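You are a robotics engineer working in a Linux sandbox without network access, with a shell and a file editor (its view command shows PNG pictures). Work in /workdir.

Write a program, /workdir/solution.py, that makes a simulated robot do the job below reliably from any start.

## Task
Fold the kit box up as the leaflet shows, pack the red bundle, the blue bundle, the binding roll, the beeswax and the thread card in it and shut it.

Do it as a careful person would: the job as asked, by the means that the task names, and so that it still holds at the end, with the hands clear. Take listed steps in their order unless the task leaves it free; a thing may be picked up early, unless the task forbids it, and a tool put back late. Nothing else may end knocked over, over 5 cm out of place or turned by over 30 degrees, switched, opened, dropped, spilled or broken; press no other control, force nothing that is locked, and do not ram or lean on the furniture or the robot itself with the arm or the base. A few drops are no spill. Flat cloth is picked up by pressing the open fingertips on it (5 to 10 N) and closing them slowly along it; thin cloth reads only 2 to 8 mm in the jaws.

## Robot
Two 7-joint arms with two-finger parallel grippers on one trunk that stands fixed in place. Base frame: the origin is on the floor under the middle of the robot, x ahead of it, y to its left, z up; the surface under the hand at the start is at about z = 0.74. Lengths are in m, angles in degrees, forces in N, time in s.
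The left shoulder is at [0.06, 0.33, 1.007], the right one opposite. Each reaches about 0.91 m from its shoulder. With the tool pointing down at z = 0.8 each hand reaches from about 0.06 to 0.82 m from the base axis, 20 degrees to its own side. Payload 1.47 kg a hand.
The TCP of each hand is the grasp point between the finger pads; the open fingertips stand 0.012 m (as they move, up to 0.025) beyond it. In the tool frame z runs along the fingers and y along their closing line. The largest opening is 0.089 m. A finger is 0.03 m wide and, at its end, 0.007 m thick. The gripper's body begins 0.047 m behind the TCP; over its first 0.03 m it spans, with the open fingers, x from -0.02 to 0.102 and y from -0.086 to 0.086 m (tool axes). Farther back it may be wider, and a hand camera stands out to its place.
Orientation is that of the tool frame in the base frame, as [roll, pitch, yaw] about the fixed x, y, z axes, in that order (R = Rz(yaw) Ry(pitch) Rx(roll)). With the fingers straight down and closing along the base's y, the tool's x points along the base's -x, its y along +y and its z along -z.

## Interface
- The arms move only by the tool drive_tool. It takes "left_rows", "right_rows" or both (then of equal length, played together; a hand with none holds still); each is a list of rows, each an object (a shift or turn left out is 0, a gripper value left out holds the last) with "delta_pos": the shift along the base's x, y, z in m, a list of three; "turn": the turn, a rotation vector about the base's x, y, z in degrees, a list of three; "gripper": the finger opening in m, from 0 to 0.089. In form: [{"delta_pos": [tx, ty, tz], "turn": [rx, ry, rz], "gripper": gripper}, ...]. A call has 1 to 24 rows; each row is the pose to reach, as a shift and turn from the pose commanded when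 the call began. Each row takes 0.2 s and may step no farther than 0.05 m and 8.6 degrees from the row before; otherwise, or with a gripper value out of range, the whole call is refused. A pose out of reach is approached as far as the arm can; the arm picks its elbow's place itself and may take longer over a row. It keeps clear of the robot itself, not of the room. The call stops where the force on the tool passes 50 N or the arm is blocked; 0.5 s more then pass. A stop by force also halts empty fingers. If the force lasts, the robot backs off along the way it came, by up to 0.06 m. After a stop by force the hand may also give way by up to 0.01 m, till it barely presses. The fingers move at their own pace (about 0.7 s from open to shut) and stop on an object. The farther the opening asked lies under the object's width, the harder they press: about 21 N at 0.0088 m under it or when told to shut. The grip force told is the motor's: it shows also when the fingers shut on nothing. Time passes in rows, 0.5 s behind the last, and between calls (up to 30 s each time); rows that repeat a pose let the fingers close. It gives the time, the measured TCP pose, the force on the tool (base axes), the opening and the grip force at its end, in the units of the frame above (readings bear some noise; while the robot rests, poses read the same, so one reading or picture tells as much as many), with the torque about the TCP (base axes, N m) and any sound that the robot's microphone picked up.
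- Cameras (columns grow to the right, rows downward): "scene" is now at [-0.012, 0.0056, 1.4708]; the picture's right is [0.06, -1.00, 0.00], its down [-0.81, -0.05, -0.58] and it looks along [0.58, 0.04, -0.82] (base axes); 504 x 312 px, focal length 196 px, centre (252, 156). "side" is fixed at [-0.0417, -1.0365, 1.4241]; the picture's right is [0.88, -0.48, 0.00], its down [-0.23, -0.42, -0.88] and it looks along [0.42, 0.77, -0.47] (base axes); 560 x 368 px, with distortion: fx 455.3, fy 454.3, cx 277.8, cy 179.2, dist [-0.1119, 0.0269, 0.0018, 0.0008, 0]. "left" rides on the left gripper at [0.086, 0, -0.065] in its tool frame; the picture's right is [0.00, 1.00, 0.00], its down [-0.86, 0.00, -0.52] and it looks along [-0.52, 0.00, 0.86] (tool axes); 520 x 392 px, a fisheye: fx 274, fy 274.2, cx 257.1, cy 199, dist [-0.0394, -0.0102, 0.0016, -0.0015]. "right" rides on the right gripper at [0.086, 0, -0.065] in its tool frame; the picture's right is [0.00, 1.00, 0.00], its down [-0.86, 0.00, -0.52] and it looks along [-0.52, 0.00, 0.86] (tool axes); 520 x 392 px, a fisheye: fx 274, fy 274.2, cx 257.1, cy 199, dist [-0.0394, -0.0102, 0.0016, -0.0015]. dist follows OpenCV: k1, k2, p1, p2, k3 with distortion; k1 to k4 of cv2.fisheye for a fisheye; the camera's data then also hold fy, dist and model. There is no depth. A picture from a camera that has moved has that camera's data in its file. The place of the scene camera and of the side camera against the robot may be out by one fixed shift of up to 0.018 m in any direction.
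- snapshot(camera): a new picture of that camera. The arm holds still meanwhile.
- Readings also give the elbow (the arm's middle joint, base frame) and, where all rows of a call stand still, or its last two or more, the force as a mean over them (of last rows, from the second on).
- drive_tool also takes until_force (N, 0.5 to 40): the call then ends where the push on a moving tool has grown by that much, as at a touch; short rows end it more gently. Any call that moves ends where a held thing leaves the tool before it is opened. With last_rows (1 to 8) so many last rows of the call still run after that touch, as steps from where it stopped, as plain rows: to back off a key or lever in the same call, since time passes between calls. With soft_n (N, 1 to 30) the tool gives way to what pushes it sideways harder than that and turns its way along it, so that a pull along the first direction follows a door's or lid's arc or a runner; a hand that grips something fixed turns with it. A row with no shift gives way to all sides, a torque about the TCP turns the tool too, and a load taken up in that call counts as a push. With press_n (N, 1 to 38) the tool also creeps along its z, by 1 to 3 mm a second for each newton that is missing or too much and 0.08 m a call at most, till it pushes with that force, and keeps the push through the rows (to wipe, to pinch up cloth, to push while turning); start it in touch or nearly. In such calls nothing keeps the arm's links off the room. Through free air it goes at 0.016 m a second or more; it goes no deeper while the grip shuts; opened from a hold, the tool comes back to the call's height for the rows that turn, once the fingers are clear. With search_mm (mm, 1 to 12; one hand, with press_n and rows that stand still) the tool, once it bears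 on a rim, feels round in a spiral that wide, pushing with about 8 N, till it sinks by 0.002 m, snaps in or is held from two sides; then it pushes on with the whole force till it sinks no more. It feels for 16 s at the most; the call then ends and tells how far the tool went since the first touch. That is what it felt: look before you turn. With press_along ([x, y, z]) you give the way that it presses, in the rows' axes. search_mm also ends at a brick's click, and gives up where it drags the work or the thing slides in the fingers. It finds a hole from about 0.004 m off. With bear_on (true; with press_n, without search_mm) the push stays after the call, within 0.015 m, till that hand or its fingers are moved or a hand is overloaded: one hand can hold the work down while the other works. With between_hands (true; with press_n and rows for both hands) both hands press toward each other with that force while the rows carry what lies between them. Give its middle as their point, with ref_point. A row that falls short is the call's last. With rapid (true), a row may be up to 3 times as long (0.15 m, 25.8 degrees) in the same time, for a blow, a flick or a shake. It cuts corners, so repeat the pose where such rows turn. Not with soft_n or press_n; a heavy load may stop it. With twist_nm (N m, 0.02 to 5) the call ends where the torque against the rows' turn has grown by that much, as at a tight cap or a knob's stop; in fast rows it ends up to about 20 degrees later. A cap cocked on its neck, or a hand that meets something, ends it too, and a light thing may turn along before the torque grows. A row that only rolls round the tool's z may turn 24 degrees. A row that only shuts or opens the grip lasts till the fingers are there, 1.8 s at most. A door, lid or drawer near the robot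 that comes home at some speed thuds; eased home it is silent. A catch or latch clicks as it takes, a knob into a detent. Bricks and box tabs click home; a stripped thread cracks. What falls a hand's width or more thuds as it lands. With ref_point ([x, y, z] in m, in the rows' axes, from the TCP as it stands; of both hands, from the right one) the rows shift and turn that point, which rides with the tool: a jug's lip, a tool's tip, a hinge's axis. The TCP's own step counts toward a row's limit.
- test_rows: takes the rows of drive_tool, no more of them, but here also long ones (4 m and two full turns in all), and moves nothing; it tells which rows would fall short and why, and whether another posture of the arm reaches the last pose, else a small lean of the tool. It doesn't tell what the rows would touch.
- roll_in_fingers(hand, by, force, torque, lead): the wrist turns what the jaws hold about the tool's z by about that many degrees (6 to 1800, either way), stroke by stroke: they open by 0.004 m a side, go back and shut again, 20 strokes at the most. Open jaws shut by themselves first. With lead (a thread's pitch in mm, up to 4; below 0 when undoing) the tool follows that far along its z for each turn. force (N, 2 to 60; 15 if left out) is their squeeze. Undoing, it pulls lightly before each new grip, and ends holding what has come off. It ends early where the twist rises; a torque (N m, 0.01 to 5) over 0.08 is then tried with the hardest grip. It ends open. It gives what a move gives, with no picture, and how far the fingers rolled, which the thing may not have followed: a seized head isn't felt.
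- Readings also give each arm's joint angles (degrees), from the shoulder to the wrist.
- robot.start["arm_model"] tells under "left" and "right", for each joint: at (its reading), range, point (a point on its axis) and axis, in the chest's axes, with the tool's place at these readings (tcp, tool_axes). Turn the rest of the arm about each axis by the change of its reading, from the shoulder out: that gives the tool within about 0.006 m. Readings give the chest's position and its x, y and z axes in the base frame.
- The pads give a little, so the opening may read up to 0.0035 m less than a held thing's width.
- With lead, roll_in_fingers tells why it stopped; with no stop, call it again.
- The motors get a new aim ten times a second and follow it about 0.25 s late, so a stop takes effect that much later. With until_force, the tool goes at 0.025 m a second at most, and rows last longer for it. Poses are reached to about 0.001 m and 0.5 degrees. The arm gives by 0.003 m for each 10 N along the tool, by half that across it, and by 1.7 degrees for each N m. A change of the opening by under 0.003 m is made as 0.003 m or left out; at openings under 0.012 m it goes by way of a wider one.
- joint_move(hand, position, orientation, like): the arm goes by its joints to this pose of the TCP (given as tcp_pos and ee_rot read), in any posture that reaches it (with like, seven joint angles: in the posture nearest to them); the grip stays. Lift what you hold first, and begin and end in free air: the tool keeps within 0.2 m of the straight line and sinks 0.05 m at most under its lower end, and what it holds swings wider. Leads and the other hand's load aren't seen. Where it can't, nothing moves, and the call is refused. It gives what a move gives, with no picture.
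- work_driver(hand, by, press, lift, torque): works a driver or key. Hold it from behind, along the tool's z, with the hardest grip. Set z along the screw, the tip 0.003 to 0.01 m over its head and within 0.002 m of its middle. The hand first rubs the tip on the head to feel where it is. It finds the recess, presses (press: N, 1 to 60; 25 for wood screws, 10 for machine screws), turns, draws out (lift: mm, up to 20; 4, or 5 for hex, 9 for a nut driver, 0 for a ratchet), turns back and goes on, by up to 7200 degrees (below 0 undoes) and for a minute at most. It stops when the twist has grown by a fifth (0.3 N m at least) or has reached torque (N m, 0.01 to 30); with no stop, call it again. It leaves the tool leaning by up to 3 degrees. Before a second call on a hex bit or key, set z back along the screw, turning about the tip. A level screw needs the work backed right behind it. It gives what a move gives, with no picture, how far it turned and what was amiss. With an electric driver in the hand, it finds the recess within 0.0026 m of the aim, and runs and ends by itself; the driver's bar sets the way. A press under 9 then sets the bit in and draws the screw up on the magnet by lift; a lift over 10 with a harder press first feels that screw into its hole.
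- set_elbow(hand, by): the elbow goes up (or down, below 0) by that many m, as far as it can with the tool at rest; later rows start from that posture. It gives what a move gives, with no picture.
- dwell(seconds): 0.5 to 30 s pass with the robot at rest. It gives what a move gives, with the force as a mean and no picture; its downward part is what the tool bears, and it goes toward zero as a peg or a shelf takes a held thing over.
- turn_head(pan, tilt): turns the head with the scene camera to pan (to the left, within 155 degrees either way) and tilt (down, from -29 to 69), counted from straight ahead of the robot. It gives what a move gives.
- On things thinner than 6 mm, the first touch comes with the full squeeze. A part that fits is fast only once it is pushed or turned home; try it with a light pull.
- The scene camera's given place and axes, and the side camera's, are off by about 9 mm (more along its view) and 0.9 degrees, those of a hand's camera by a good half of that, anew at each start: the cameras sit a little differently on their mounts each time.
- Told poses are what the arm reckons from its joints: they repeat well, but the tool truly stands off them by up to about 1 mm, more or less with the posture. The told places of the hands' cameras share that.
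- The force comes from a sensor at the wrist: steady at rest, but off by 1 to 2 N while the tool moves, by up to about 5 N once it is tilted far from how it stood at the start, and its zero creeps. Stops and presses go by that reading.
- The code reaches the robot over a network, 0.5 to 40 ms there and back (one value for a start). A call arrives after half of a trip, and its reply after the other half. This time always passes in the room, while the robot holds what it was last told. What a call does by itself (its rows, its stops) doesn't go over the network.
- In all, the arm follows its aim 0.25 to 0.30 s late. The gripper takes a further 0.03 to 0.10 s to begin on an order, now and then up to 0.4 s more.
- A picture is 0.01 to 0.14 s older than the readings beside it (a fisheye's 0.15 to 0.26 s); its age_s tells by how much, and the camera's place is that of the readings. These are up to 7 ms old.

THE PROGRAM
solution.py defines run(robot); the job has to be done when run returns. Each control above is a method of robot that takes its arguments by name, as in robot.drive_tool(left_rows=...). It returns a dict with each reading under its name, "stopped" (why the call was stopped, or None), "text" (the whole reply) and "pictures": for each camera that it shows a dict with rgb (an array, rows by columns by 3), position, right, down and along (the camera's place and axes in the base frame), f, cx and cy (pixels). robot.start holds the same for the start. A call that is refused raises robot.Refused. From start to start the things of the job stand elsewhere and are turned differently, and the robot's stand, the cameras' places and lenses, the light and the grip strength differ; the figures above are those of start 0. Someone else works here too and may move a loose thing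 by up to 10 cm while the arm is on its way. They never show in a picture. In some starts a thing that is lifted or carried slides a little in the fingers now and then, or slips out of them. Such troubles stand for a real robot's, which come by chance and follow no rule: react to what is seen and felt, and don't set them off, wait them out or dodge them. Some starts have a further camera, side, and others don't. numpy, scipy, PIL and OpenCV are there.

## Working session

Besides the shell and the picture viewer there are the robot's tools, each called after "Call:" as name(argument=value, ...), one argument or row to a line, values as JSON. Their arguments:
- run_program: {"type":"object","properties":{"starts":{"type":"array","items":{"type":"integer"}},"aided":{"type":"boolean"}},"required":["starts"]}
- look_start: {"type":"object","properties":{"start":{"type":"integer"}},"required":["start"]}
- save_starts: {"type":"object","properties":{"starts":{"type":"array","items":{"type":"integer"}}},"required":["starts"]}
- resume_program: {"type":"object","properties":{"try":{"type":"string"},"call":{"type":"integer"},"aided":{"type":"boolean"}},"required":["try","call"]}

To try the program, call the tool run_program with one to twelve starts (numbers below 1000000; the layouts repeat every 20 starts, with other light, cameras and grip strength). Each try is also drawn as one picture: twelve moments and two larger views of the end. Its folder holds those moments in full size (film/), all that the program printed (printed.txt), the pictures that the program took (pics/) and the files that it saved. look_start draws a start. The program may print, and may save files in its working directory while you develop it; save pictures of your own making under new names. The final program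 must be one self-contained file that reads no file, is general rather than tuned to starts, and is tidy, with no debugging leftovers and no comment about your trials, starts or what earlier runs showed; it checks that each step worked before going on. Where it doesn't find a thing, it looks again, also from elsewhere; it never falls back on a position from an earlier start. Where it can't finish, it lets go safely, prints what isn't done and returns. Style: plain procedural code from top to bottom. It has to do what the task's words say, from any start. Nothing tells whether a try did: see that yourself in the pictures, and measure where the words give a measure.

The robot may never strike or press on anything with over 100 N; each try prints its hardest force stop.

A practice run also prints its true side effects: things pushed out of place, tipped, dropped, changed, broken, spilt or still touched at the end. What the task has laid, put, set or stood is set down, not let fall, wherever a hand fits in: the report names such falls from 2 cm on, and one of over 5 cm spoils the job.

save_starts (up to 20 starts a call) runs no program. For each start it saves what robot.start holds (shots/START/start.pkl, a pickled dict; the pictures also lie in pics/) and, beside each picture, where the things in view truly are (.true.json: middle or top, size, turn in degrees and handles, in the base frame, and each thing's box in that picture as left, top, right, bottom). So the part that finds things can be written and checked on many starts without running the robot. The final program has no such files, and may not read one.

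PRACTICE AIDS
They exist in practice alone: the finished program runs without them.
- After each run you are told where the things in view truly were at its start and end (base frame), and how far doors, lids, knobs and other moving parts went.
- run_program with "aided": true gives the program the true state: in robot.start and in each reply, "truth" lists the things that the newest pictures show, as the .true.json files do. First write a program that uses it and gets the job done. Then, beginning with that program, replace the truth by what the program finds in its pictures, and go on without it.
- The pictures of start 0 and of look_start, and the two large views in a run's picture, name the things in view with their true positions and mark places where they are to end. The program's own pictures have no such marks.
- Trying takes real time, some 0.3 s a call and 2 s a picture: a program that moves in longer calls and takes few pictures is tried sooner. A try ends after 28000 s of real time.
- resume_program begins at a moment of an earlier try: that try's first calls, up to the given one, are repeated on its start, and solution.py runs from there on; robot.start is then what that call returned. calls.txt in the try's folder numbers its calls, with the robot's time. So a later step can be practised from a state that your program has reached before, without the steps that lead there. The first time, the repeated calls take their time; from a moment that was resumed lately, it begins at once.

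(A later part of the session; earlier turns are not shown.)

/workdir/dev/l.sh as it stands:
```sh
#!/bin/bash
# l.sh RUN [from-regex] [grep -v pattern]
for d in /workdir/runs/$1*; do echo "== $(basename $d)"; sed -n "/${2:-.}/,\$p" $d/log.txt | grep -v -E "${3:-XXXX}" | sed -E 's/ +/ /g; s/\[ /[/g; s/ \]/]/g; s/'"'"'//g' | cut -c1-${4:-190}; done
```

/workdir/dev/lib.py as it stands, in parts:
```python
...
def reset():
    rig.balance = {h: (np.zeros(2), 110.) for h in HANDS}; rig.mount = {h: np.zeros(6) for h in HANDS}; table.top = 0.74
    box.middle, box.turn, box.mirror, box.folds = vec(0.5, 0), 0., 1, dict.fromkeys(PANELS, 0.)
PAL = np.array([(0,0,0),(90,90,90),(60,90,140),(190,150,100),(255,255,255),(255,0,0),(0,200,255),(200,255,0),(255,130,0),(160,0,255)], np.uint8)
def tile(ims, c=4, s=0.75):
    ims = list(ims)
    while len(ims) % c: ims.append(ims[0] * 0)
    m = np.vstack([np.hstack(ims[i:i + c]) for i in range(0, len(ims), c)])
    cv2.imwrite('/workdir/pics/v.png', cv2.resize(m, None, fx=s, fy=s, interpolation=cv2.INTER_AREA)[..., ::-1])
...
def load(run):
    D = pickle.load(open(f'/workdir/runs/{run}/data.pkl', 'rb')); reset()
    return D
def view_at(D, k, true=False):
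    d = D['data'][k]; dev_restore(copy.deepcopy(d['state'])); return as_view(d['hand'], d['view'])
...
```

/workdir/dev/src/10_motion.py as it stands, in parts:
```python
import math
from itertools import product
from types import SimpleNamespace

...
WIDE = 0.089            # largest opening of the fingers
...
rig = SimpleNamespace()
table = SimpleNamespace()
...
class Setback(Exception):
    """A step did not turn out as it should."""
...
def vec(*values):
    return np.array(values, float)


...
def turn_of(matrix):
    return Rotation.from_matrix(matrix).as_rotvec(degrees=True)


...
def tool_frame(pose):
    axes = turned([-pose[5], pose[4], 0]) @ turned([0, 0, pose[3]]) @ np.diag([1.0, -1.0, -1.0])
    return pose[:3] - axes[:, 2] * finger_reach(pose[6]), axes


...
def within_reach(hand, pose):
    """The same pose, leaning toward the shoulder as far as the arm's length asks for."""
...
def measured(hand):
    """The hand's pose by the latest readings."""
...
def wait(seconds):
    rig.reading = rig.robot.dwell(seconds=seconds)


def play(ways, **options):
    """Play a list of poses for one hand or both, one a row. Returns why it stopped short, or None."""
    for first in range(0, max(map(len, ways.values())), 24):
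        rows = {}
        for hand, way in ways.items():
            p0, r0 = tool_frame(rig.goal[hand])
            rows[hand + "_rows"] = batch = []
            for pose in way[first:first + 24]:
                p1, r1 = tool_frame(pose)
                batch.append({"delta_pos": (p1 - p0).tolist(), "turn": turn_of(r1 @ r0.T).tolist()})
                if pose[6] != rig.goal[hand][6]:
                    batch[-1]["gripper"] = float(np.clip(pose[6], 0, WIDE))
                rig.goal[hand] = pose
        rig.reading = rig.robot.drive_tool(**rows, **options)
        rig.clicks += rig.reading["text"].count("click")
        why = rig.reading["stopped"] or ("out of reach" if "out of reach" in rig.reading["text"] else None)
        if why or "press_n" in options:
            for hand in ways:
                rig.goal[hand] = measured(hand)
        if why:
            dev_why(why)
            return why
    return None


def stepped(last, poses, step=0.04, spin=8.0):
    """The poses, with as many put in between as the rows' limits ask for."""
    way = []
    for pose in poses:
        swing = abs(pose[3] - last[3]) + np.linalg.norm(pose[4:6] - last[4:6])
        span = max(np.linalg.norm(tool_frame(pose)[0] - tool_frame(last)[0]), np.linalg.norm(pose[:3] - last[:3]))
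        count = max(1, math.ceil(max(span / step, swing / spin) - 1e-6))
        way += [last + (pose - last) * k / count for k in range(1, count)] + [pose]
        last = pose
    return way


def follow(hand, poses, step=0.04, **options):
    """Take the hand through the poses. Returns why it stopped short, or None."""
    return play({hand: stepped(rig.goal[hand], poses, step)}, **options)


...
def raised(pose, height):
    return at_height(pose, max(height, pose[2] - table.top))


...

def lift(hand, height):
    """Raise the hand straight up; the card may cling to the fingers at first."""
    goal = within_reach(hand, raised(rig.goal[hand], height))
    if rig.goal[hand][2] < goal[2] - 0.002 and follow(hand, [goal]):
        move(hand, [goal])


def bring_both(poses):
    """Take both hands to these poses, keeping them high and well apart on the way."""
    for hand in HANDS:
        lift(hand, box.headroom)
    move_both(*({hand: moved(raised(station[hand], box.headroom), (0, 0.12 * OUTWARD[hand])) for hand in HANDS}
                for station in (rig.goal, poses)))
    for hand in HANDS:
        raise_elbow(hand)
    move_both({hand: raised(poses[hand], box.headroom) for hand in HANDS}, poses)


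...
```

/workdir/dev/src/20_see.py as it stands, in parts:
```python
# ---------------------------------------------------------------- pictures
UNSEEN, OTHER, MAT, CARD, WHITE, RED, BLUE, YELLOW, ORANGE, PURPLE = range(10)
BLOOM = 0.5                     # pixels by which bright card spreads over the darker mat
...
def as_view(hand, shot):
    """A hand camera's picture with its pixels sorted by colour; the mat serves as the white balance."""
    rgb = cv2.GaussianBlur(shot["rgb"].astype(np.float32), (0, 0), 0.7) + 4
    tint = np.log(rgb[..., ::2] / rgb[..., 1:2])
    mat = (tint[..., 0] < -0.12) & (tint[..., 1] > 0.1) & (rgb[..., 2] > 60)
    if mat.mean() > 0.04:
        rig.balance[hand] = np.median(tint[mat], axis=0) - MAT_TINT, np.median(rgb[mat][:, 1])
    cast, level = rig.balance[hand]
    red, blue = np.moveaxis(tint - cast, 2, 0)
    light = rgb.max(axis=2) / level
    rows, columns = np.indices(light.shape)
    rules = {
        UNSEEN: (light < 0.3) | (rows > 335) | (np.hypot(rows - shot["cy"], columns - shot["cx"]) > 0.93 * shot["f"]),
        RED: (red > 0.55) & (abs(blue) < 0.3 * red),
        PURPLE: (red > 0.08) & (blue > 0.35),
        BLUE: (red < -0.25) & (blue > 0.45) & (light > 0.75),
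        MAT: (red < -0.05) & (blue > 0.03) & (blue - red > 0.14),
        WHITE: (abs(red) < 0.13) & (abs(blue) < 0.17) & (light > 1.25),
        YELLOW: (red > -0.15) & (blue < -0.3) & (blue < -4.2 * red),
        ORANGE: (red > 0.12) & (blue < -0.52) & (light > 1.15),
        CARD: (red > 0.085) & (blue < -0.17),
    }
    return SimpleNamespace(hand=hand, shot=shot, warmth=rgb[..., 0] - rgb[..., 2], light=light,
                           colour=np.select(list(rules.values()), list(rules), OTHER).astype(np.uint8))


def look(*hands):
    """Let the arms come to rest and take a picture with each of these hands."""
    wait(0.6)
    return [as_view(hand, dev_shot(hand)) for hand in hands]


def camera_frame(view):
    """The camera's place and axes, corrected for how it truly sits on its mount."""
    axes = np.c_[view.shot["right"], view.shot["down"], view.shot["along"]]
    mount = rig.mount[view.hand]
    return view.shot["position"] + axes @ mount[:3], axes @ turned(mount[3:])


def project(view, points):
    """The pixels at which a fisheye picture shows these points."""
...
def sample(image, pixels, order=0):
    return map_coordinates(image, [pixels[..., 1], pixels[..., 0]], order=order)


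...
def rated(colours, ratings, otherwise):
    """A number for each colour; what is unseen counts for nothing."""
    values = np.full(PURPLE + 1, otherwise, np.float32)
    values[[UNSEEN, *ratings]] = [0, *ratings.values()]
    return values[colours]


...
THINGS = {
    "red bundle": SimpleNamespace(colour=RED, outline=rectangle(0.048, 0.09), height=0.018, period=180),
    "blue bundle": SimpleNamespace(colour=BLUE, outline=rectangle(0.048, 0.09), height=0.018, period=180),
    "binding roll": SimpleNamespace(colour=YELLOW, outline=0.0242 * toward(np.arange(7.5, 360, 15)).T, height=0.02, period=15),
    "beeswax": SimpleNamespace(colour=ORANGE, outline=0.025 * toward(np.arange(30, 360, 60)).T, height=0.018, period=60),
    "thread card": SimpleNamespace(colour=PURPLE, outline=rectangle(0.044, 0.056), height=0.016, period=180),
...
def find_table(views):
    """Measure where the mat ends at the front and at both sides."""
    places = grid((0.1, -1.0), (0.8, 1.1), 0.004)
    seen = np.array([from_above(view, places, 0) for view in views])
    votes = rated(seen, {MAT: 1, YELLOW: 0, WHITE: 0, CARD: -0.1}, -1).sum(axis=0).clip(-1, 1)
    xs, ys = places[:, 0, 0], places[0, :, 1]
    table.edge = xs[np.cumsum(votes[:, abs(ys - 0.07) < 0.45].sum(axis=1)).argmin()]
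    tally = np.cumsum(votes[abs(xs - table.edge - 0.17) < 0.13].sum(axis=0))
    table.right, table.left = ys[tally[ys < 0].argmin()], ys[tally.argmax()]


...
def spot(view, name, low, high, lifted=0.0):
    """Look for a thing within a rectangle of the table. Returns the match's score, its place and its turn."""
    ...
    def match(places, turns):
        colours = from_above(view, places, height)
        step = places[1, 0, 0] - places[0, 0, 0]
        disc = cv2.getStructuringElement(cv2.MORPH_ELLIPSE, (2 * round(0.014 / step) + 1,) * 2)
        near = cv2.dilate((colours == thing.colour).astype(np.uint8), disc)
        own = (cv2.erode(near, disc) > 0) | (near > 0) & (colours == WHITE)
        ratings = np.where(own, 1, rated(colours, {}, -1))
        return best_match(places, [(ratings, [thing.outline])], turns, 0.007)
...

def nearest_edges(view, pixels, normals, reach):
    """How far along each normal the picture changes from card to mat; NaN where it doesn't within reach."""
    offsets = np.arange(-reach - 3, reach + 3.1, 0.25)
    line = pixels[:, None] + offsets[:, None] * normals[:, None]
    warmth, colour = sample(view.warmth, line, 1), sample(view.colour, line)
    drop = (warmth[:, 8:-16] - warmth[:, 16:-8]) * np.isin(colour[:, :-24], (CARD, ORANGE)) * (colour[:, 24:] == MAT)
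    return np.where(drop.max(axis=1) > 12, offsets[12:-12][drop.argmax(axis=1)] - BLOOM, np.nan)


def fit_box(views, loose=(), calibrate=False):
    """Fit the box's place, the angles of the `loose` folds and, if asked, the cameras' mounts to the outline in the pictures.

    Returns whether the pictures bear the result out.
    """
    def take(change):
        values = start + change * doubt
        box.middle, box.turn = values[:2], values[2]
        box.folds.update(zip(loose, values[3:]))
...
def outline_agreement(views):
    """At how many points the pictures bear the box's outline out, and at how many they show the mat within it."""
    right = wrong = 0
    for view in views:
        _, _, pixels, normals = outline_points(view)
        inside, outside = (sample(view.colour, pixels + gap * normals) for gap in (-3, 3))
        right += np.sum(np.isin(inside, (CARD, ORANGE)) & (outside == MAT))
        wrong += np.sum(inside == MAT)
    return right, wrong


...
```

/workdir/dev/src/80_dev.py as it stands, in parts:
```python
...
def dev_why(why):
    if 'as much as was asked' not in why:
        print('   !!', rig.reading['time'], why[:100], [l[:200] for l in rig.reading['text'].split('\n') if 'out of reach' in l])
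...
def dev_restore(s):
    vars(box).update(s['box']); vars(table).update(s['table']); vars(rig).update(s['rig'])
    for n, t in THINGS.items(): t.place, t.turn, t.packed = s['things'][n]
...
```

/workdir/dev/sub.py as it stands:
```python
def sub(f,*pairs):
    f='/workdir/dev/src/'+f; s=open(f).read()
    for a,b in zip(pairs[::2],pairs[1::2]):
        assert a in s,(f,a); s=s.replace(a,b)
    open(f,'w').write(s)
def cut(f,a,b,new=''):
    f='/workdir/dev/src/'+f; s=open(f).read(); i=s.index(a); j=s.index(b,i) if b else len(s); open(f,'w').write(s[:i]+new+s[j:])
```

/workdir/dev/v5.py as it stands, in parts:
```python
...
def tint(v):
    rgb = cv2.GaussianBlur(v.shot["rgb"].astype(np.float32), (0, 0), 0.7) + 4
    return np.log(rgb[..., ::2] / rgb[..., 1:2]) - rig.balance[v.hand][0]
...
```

View /workdir/pics/v.png

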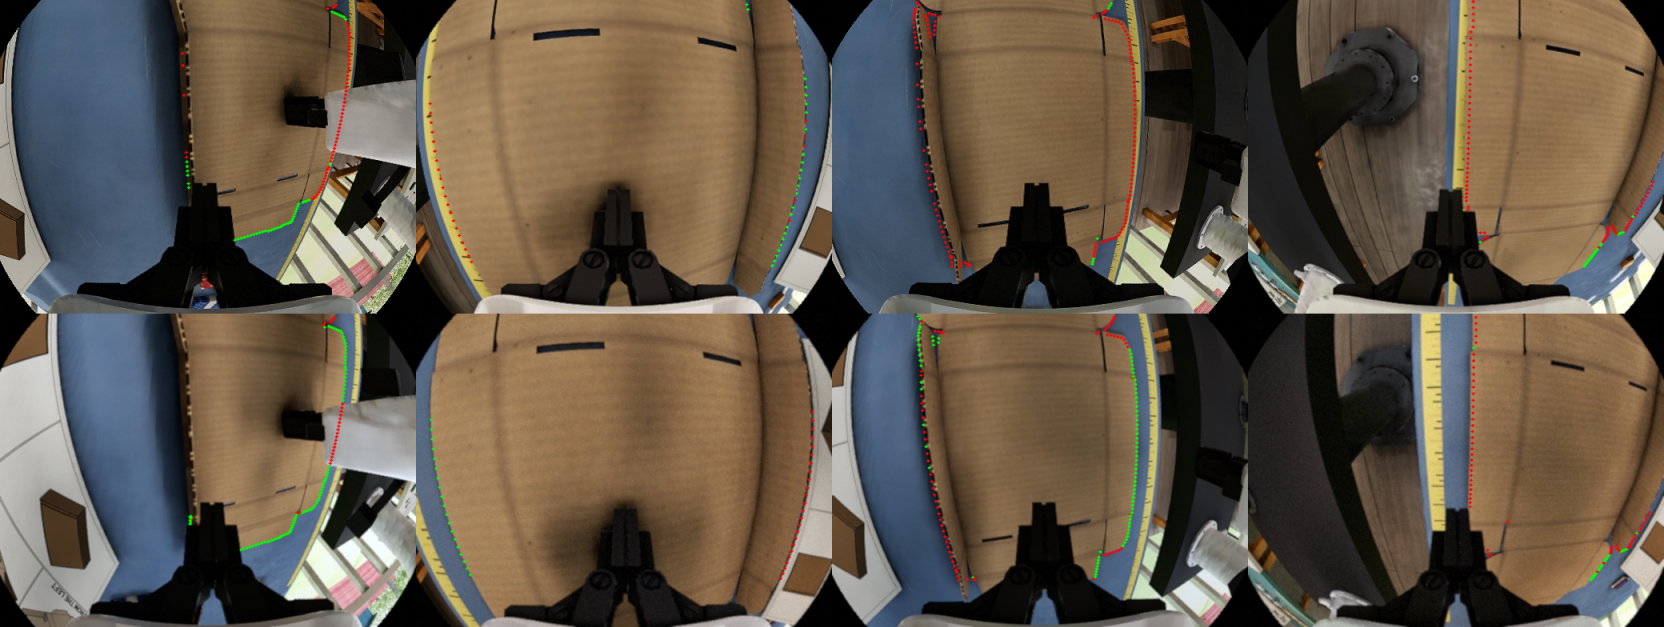

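View /workdir/runs/040_start42/film/11_141s.png

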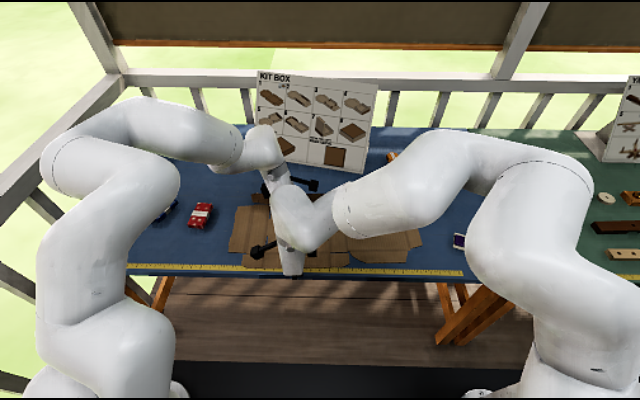

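```bash
cd /workdir && cat runs/040_start42/printed.txt | cut -c1-400 | tail; dev/l.sh 040_start42 | head -30; python3 - <<'E'
import pickle
D=pickle.load(open('/workdir/runs/040_start42/data.pkl','rb'))
s=D['marks'][-1]['state']; print(s['table'], s['rig']['goal'], s['box']['middle'])
print(D['truth'].keys())
E
```

```text
== 040_start42
0 finding the blank t=0.0 real=0
 fit#9 1398/0 0.50px at [0.56 0.081] 13.7 err [0.8 0.2] -0.3 
 spot#9 red bundle 1.79 [0.571 0.394] err [1. 1.] -2 
 spot#9 blue bundle 1.80 [0.595 0.525] err [3. 3.] 0 
 spot#9 binding roll 1.27 [0.641 -0.364] err [0. -5.] 5 
 spot#9 beeswax 1.52 [0.866 -0.251] err [2. -2.] 0 
 spot#9 thread card 1.75 [0.491 -0.397] err [-1. 2.] -2 
1 making room t=28.6 real=43
 fit#11 231/0 0.50px at [0.56 0.082] 13.8 err [0.8 0.6] -0.2 
 !! 47.0 stopped in row 4 (right hand): the held thing left the tool; the commanded pose is now the measured []
 fit#13 240/0 0.49px at [0.559 0.082] 13.0 err [0.7 0.6] 0.0 
 fit#15 230/0 0.49px at [0.559 0.082] 13.1 err [0.9 0.8] 0.1 
 !! 68.2 stopped in row 2 (right hand): the held thing left the tool; the commanded pose is now the measured []
 fit#17 231/0 0.48px at [0.539 0.085] 1.3 err [0.6 0.4] 0.3 
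2 the far side t=70.6 real=105
 fit#19 195/0 0.76px at [0.538 0.086] 1.3 err [0. 0.7] 0.3 
 preload 3 t=95.0 l [144.6 2.5 1.2] F [17.7 -0. 0.6] 0.0 
 pried t=101.0 l [118.4 2.3 42.7] F [8.9 2.2 7.] 0.0 
 fit#21 101/0 0.27px at [0.538 0.091] 1.7 err [-0.3 1.9] -0.3 {far side: 28.7} {far side: 29.8}
 overfolded t=121.3 l [64.5 -2. 22.2] F [8.2 -0.9 1.7] 0.0 
 true {far front ear: -26.3, far side: 145.6, far back ear: -26.3}
 fit#23 84/0 0.26px at [0.539 0.09] 1.9 err [0.5 1.1] -0.1 {far side: 90.8, far front ear: -10.0, far back ear: -10.0} {far front ear: -11.2, far side: 85.9, far back ear: -11.2}
3 the near side t=125.3 real=201
 fit#25 115/0 1.24px at [0.539 0.086] 2.1 err [4. 1.3] 0.1 
 !! 141.1 stopped in row 4 (right hand): the force on the tool passed its limit at 50 N (the readings are from []
 (vec(-side * 0.028, -own * 0.012), vec(-14 * side, -16 * own)), 143, [SIDES[side] + " front ear", SIDES[side] + " back ear"])
 File "solution.py", line 1039, in fold_up
 if not pry_up(pusher, hinge, out, length, bearing):
 File "solution.py", line 995, in pry_up
{'top': np.float64(0.7399956104112918), 'edge': np.float64(0.3760000000000002), 'leaflet': namespace(place=array([0.91539124, 0.04493652]), turn=-12.0), 'right': np.float64(-0.5999999999999996), 'left': np.float64(0.7760000000000016)} {'left': array([  0.5597161 ,   0.09590771,   0.74649284, -88.70657529,
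        14.24278476,  16.40491613,   0.        ]), 'right': array([3.79022411e-01, 7.50609396e-02, 7.39995794e-01, 9.18709296e+01,
       3.66831954e+00, 1.02093363e+00, 0.00000000e+00])} [0.53895336 0.08631854]
dict_keys(['kit box', 'red bundle', 'kit box inside', 'blue bundle', 'binding roll', 'beeswax', 'thread card', 'kit box right lid wing', 'kit box lid flap', 'kit box inner wall', 'kit box lid', 'kit box wall top', 'kit box right back ear', 'kit box front wall', 'kit box left front ear', 'kit box left lid wing', 'kit box right front ear', 'kit box back wall', 'kit box left side', 'kit box right side', 'kit box left back ear'])
```

```bash
cd /workdir && cat > /tmp/a.py <<'E'
exec(open('/workdir/dev/lib.py').read())
D=load('040_start42')
for k in range(10,26):
    d=D['data'][k]; g=d['state']['rig']['goal'][d['hand']]
    tcp,ax=tool_frame(g); cam=tcp+ax@vec(0.086,0,-0.065)
    print(k,d['hand'],np.round(g,3),np.round((d['view']['position']-cam)*1000,1), np.round(np.degrees(np.arccos(np.clip(ax[:,1]@d['view']['right'],-1,1))),1))
E
python3 /tmp/a.py; tail -22 runs/040_start42/calls.txt | tr '\n' ';'
```

```text
10 left [  0.522   0.237   0.86  -76.323  -1.182   4.858   0.06 ] [ 0.4  0.6 -0.2] 0.0
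11 right [  0.621  -0.171   0.86  103.677   1.182  -4.858   0.06 ] [-0.2 -0.8 -1.1] 0.4
12 left [  0.538   0.246   0.9   -93.2     0.279   4.992   0.06 ] [ 0.9 -0.1 -1.2] 0.5
13 right [ 0.515 -0.173  0.9   86.8   -0.279 -4.992  0.06 ] [-1.1 -1.1 -1.8] 0.0
14 left [  0.523   0.237   0.86  -76.969  -1.127   4.871   0.06 ] [ 1.3  0.3 -0.2] 0.7
15 right [  0.617  -0.172   0.86  103.031   1.127  -4.871   0.06 ] [-0.6 -0.3 -0.9] 0.0
16 left [  0.539   0.246   0.9   -93.2     0.279   4.992   0.06 ] [ 1.1  0.7 -0.3] 0.2
17 right [ 0.515 -0.173  0.9   86.8   -0.279 -4.992  0.06 ] [-0.8  0.1 -1.2] 0.6
18 left [  0.686   0.089   0.86  -88.737   0.      0.      0.   ] [1.  0.4 0. ] 0.0
19 right [  0.511   0.073   0.86   91.263 -13.644 -16.305   0.   ] [-0.1  0.  -0.7] 0.4
20 left [  0.691   0.092   0.86  -88.097  -3.501  -0.016   0.   ] [-5.  -2.8 -8.4] 1.5
21 right [  0.513   0.075   0.747  91.166 -15.103 -17.121   0.   ] [-2.2  0.3 -0.8] 0.0
22 left [  0.649   0.094   0.86  -88.279  14.761   1.243   0.   ] [-5.3 -2.9 -9.1] 1.6
23 right [  0.513   0.075   0.747  91.166 -15.103 -17.121   0.   ] [-2.1  0.5 -0.8] 0.0
24 left [  0.567   0.103   0.86  -88.097  13.461  16.456   0.   ] [-5.7 -2.8 -7.8] 1.3
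25 right [ 0.393  0.085  0.86  91.903  0.     0.     0.   ] [ -4.9  -5.  -25.9] 1.3
84 107.0 s drive_tool;85 108.0 s dwell;86 112.8 s drive_tool;87 121.3 s dwell;88 121.3 s snapshot;89 123.2 s drive_tool;90 124.2 s drive_tool;91 125.3 s dwell;92 125.3 s snapshot;93 125.3 s snapshot;94 127.0 s drive_tool;95 129.8 s drive_tool;96 131.2 s drive_tool;97 132.2 s dwell;98 132.3 s snapshot;99 132.3 s snapshot;100 133.8 s drive_tool;101 134.8 s dwell;102 136.4 s drive_tool;103 138.0 s drive_tool;104 139.6 s drive_tool;105 141.1 s drive_tool;
```

```bash
cd /workdir; cat > /tmp/a.py <<'E'
exec(open('/workdir/dev/lib.py').read())
ims=[]
for run in ('040_start56','040_start42','040_start40'):
    D=load(run); t=D['truth']['binding roll']['centre']
    best=[]
    for k in range(0,min(len(D['data']),18)):
        v=view_at(D,k); p=project(v,vec(*t)); 
        if 40<p[0]<480 and 40<p[1]<320: best.append((np.linalg.norm(camera_frame(v)[0]-t),k))
    for _,k in sorted(best)[:2]:
        v=view_at(D,k); p=project(v,vec(*t)).astype(int)
        c=lambda im: cv2.resize(np.ascontiguousarray(im[p[1]-40:p[1]+40,p[0]-40:p[0]+40]),None,fx=4,fy=4,interpolation=cv2.INTER_NEAREST)
        ims+=[c(v.shot['rgb']),c(PAL[v.colour])]
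        rgb=cv2.GaussianBlur(v.shot['rgb'].astype(np.float32),(0,0),0.7)+4; tint=np.log(rgb[...,::2]/rgb[...,1:2])-rig.balance[v.hand][0]
        r,cc=np.indices(v.colour.shape); near=np.hypot(r-p[1],cc-p[0])<14
        for m in (near&(v.colour==YELLOW), (np.hypot(r-p[1],cc-p[0])>40)&(v.colour==YELLOW)):
            if m.sum(): print(run,k,m.sum(),np.round(np.percentile(tint[m],[20,50,80],axis=0).T,2).tolist(),np.round(np.median(v.light[m]),2))
tile(ims,4,0.8)
E
python3 /tmp/a.py
```

```text
040_start56 5 609 [[-0.03, 0.01, 0.05], [-0.84, -0.77, -0.74]] 1.62
040_start56 5 1927 [[0.01, 0.03, 0.04], [-0.63, -0.59, -0.49]] 2.02
040_start56 9 577 [[-0.04, -0.01, 0.03], [-0.81, -0.77, -0.73]] 1.57
040_start56 9 1983 [[-0.05, 0.01, 0.03], [-0.63, -0.54, -0.46]] 1.77
040_start42 9 609 [[-0.03, 0.02, 0.05], [-0.79, -0.77, -0.74]] 1.6
040_start42 9 1920 [[0.02, 0.04, 0.05], [-0.61, -0.52, -0.4]] 1.84
040_start42 5 9 [[-0.04, 0.0, 0.03], [-0.77, -0.7, -0.67]] 0.45
040_start42 5 2143 [[0.03, 0.05, 0.05], [-0.64, -0.59, -0.45]] 1.98
040_start40 11 3650 [[-0.04, -0.0, 0.04], [-0.77, -0.74, -0.53]] 1.66
040_start40 15 600 [[-0.03, 0.01, 0.04], [-0.92, -0.82, -0.78]] 1.66
040_start40 15 1154 [[0.01, 0.03, 0.04], [-0.62, -0.55, -0.42]] 2.01
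```

View /workdir/pics/v.png

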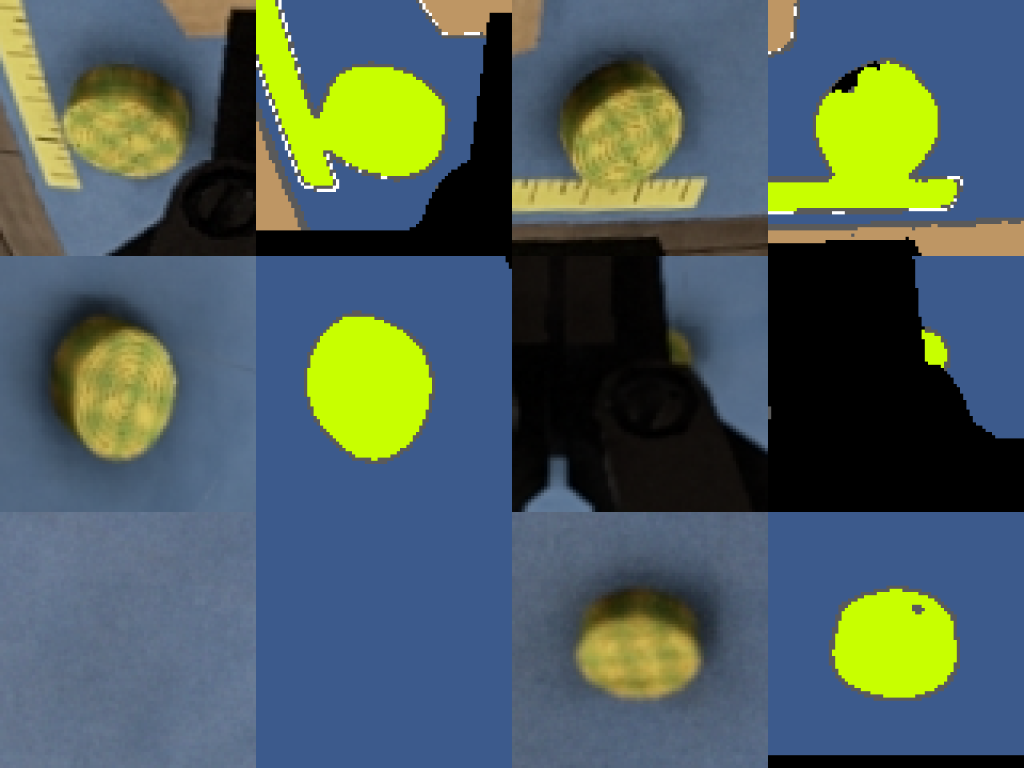

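```bash
cd /workdir && sed -n 28,66p runs/040_start42/calls.txt | tr '\n' ';'; for r in 039 040_start40 040_start41; do dev/l.sh $r "^1 making" "spot|gripped|set t" | head -12; done; grep -n -i "drag\|slide" -A12 dev/30_fold_v1.py | head -50
```

```text
28 39.0 s drive_tool;29 40.1 s dwell;30 40.1 s snapshot;31 40.1 s snapshot;32 41.4 s drive_tool;33 42.4 s dwell;34 43.4 s dwell;35 45.8 s drive_tool;36 47.0 s drive_tool;37 48.2 s drive_tool;38 49.5 s drive_tool;39 50.6 s dwell;40 50.6 s snapshot;41 50.7 s snapshot;42 52.9 s drive_tool;43 53.8 s set_elbow;44 54.8 s set_elbow;45 56.4 s drive_tool;46 57.5 s dwell;47 57.5 s snapshot;48 57.6 s snapshot;49 58.9 s drive_tool;50 59.9 s dwell;51 60.9 s dwell;52 62.7 s drive_tool;53 67.2 s drive_tool;54 68.2 s drive_tool;55 69.5 s drive_tool;56 70.6 s dwell;57 70.6 s snapshot;58 70.6 s snapshot;59 73.6 s drive_tool;60 74.9 s set_elbow;61 76.6 s drive_tool;62 77.7 s dwell;63 77.7 s snapshot;64 77.7 s snapshot;65 79.4 s drive_tool;66 80.4 s dwell;== 039_start29
== 040_start40
1 making room t=28.7 real=45
 fit#13 180/0 0.50px at [0.44 0.138] -26.0 err [0.3 -0.] 0.0 
 !! 103.3 stopped in row 3 (right hand): the held thing left the tool; the commanded pose is now the measured []
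 fit#15 227/0 0.49px at [0.46 0.101] -11.3 err [0.5 -1.] -0.3 
 fit#17 215/0 0.49px at [0.46 0.101] -11.4 err [0.3 -0.8] -0.4 
 !! 121.9 stopped in row 2 (left hand): the held thing left the tool; the commanded pose is now the measured o []
 fit#19 270/0 0.26px at [0.472 0.081] -0.7 err [0.4 -0.2] -0.7 
2 the far side t=124.1 real=183
 fit#21 271/0 0.51px at [0.472 0.082] -0.7 err [-0.3 0.9] -0.7 
 preload 2 t=145.8 l [143.1 2.6 2.] F [17.8 0.1 0.6] 0.0 
 pried t=151.7 l [115.5 2.3 43.4] F [8.4 1.9 7.] 0.0 
== 040_start41
1 making room t=27.3 real=42
 def dev_step(what, step): step()
 File "solution.py", line 1288, in make_room
 clear_work_room()
 File "solution.py", line 849, in clear_work_room
 hand, pitch = pick_up(name)
 File "solution.py", line 791, in pick_up
 raise Setback(f"the fingers met something beside the {name}")
<run_path>.Setback: the fingers met something beside the blue bundle

end 43.5 real=60
86:def drag_blank(middle, turn):
87:    """Slide the flat blank to a new place with the fingertips of both hands."""
88-    spots = {box.front_hand: vec(0, 0.17, 0.009), box.lid_hand: vec(0, -0.26, 0.009)}
89-    for hand, spot in spots.items():
90-        travel(hand, at(spot, -90 * own_side(hand), opening=0.06))
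91-        tare(hand)
92-    play({hand: [rig.goal[hand]] * 6 for hand in spots}, press_n=10)
93:    for hand in spots: dev_log("drag", hand)
94-    start, now = np.r_[box.middle, box.turn], np.r_[middle, turn]
95-    count = math.ceil((np.linalg.norm(middle - box.middle) + 0.005 * abs(turn - box.turn)) / 0.006) + 1
96-    ways = {hand: [] for hand in spots}
97-    for place in np.linspace(start, now, count + 1)[1:]:
98-        box.middle, box.turn = place[:2], place[2]
99-        for hand, spot in spots.items():
100-            ways[hand].append(at_height(at(spot, -90 * own_side(hand), opening=0.06), rig.goal[hand][2] - box.table))
101-    play(ways, press_n=10)
102:    for hand in spots: dev_log("dragged", hand)
103-    play({hand: [at_height(rig.goal[hand], height) for height in (0.02, 0.05, 0.08, 0.11)] for hand in spots})
104-
105-
106-def fold_side(pusher, holder, side):
107-    out, hinge = vec(side, 0), vec(side * 0.0915, 0)
108-    bearing = {box.front_hand: -90, box.lid_hand: 90}
109-    own = own_side(holder)
110-    hold(holder, vec(-side * 0.028, own * 0.012), bearing[holder], vec(-14 * side, 16 * own))
111-    dev_locate()
112-    pry_up(pusher, hinge, out, 0.0485, bearing[pusher])
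113-    dev_locate()
114-    overfold(pusher, hinge, out, 0.0485, bearing[pusher], 156)sed: can't read /workdir/runs/039_start29/log.txt: No such file or directory
```

```bash
cd /workdir && cat > /tmp/e.py <<'E'
exec(open('/workdir/dev/sub.py').read())
sub('10_motion.py','import math\n','import math\nimport re\n')
cut('10_motion.py','def play(ways','def stepped(','''def play(ways, **options):
    """Play a list of poses for one hand or both, one a row. Returns why it stopped short, or None."""
    count = max(map(len, ways.values()))
    ways = {hand: way + way[-1:] * (count - len(way)) for hand, way in ways.items()}
    for first in range(0, count, 24):
        rows = {}
        for hand, way in ways.items():
            p0, r0 = tool_frame(rig.goal[hand])
            rows[hand + "_rows"] = batch = []
            for pose in way[first:first + 24]:
                p1, r1 = tool_frame(pose)
                batch.append({"delta_pos": (p1 - p0).tolist(), "turn": turn_of(r1 @ r0.T).tolist()})
                if pose[6] != rig.goal[hand][6]:
                    batch[-1]["gripper"] = float(np.clip(pose[6], 0, WIDE))
                rig.goal[hand] = pose
        rig.reading = rig.robot.drive_tool(**rows, **options)
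        rig.clicks += rig.reading["text"].count("click")
        why = rig.reading["stopped"] or ("out of reach" if "out of reach" in rig.reading["text"] else None)
        if why or "press_n" in options:
            for hand in ways:
                rig.goal[hand] = measured(hand)
        if why:
            dev_why(why)
            parted = re.search(r"row (\\d+).*left the tool", why)
            if parted and rig.holding is None:      # only card that the fingers bore on has come away from them
                return play({hand: stepped(rig.goal[hand], way[first + int(parted[1]) - 1:]) for hand, way in ways.items()}, **options)
            return why.split(";")[0]
    return None


''')
cut('10_motion.py','def lift(hand','def bring_both(','''def lift(hand, height):
    """Raise the hand straight up into free air, where its measured pose is the commanded one again."""
    for _ in range(4):
        if rig.goal[hand][2] > table.top + height - 0.004:
            return
        follow(hand, [within_reach(hand, raised(rig.goal[hand], height))] * 2)
        rig.goal[hand] = measured(hand)
    raise Setback(f"the {hand} hand cannot rise")


''')
sub('20_see.py','UNSEEN, OTHER, MAT, CARD, WHITE, RED, BLUE, YELLOW, ORANGE, PURPLE = range(10)','UNSEEN, OTHER, MAT, TAPE, CARD, WHITE, RED, BLUE, YELLOW, ORANGE, PURPLE = range(11)',
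'''        YELLOW: (red > -0.15) & (blue < -0.3) & (blue < -4.2 * red),
''','''        YELLOW: (red > -0.15) & (blue < -0.66) & (blue < -4.2 * red),
        TAPE: (red > -0.15) & (blue < -0.3) & (blue < -4.2 * red),
''',
'warmth=rgb[..., 0] - rgb[..., 2], light=light,','warmth=rgb[..., 0] - rgb[..., 2], green=rgb[..., 1],',
'''    wait(0.6)
    return [as_view''','''    wait(0.6)
    for hand in hands:
        rig.goal[hand] = measured(hand)
    return [as_view''',
'{MAT: 1, YELLOW: 0, WHITE: 0, CARD: -0.1}','{MAT: 1, TAPE: 0, YELLOW: 0, WHITE: 0, CARD: -0.1}',
'rated(colours, {}, -1))','rated(colours, {TAPE: -1}, -1))')
cut('20_see.py','def nearest_edges','def fit_box(','''def nearest_edges(view, pixels, normals, reach):
    """How far along each normal the picture changes from card to mat or tape; NaN where it doesn't within reach."""
    offsets = np.arange(-reach - 3, reach + 3.1, 0.25)
    line = pixels[:, None] + offsets[:, None] * normals[:, None]
    warmth, green, colour = sample(view.warmth, line, 1), sample(view.green, line, 1), sample(view.colour, line)
    to_mat = (warmth[:, 8:-16] - warmth[:, 16:-8]) * (colour[:, 24:] == MAT)
    to_tape = (green[:, 16:-8] - green[:, 8:-16]) * (colour[:, 24:] == TAPE)
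    step = (to_mat + 2 * to_tape) * np.isin(colour[:, :-24], (CARD, ORANGE))
    best = np.arange(len(step)), step.argmax(axis=1)
    return np.where(step[best] > 12, offsets[12:-12][best[1]] - BLOOM * np.sign(to_mat[best] - to_tape[best]), np.nan)


''')
sub('20_see.py','''        right += np.sum(np.isin(inside, (CARD, ORANGE)) & (outside == MAT))''','''        right += np.sum(np.isin(inside, (CARD, ORANGE)) & np.isin(outside, (MAT, TAPE)))''')
E
python3 /tmp/e.py; sed -i 's/(60,90,140),(190/(60,90,140),(255,255,150),(190/' dev/lib.py
cat > dev/v8.py <<'E'
exec(open('/workdir/dev/lib.py').read())
# spot scores on all recorded views
import collections
res=collections.defaultdict(list)
for run in ('038_start20','038_start21','038_start22','039_start29','040_start40','040_start41','040_start42','040_start56'):
    D=pickle.load(open(f'/workdir/runs/{run}/data.pkl','rb')); reset()
    if 'marks' not in D or 'state' not in D['data'][0]: continue
    st=D['marks'][-1]['state']; 
    vs=[]
    for k in range(4):
        dev_restore(copy.deepcopy(st)); vs.append(as_view(D['data'][k]['hand'],D['data'][k]['view']))
    tr={}
    for k in range(4): tr.update({t['name']:t for t in D['data'][k]['truth']})
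    out=[]
    for n in THINGS:
        r=sorted([spot(v,n,vec(table.edge,table.right),vec(1.05,table.left)) for v in vs],key=lambda m:-m[0])
        e=[np.linalg.norm(m[1]-tr[n]['centre'][:2])*1000 for m in r]
        false=max([m[0] for m,x in zip(r,e) if x>25]+[0])
        out.append(f"{r[0][0]:.2f}/{e[0]:.0f}/{false:.2f}")
    print(run,*out)
E
python3 dev/v8.py
```

```text
039_start29 1.57/7/0.87 1.08/9/0.50 1.48/2/0.53 1.80/3/0.54 1.58/3/0.60
040_start40 1.60/1/0.56 1.64/3/0.56 1.83/2/0.53 1.71/4/0.55 1.62/4/0.61
040_start41 1.68/2/0.51 1.75/3/0.51 1.72/2/0.55 1.81/3/0.57 1.70/1/0.62
040_start42 1.79/1/0.53 1.80/4/0.53 1.72/2/0.52 1.52/3/0.54 1.75/2/0.62
040_start56 1.76/0/0.57 1.53/3/0.57 1.31/7/0.55 1.77/2/0.57 1.72/3/0.60
```

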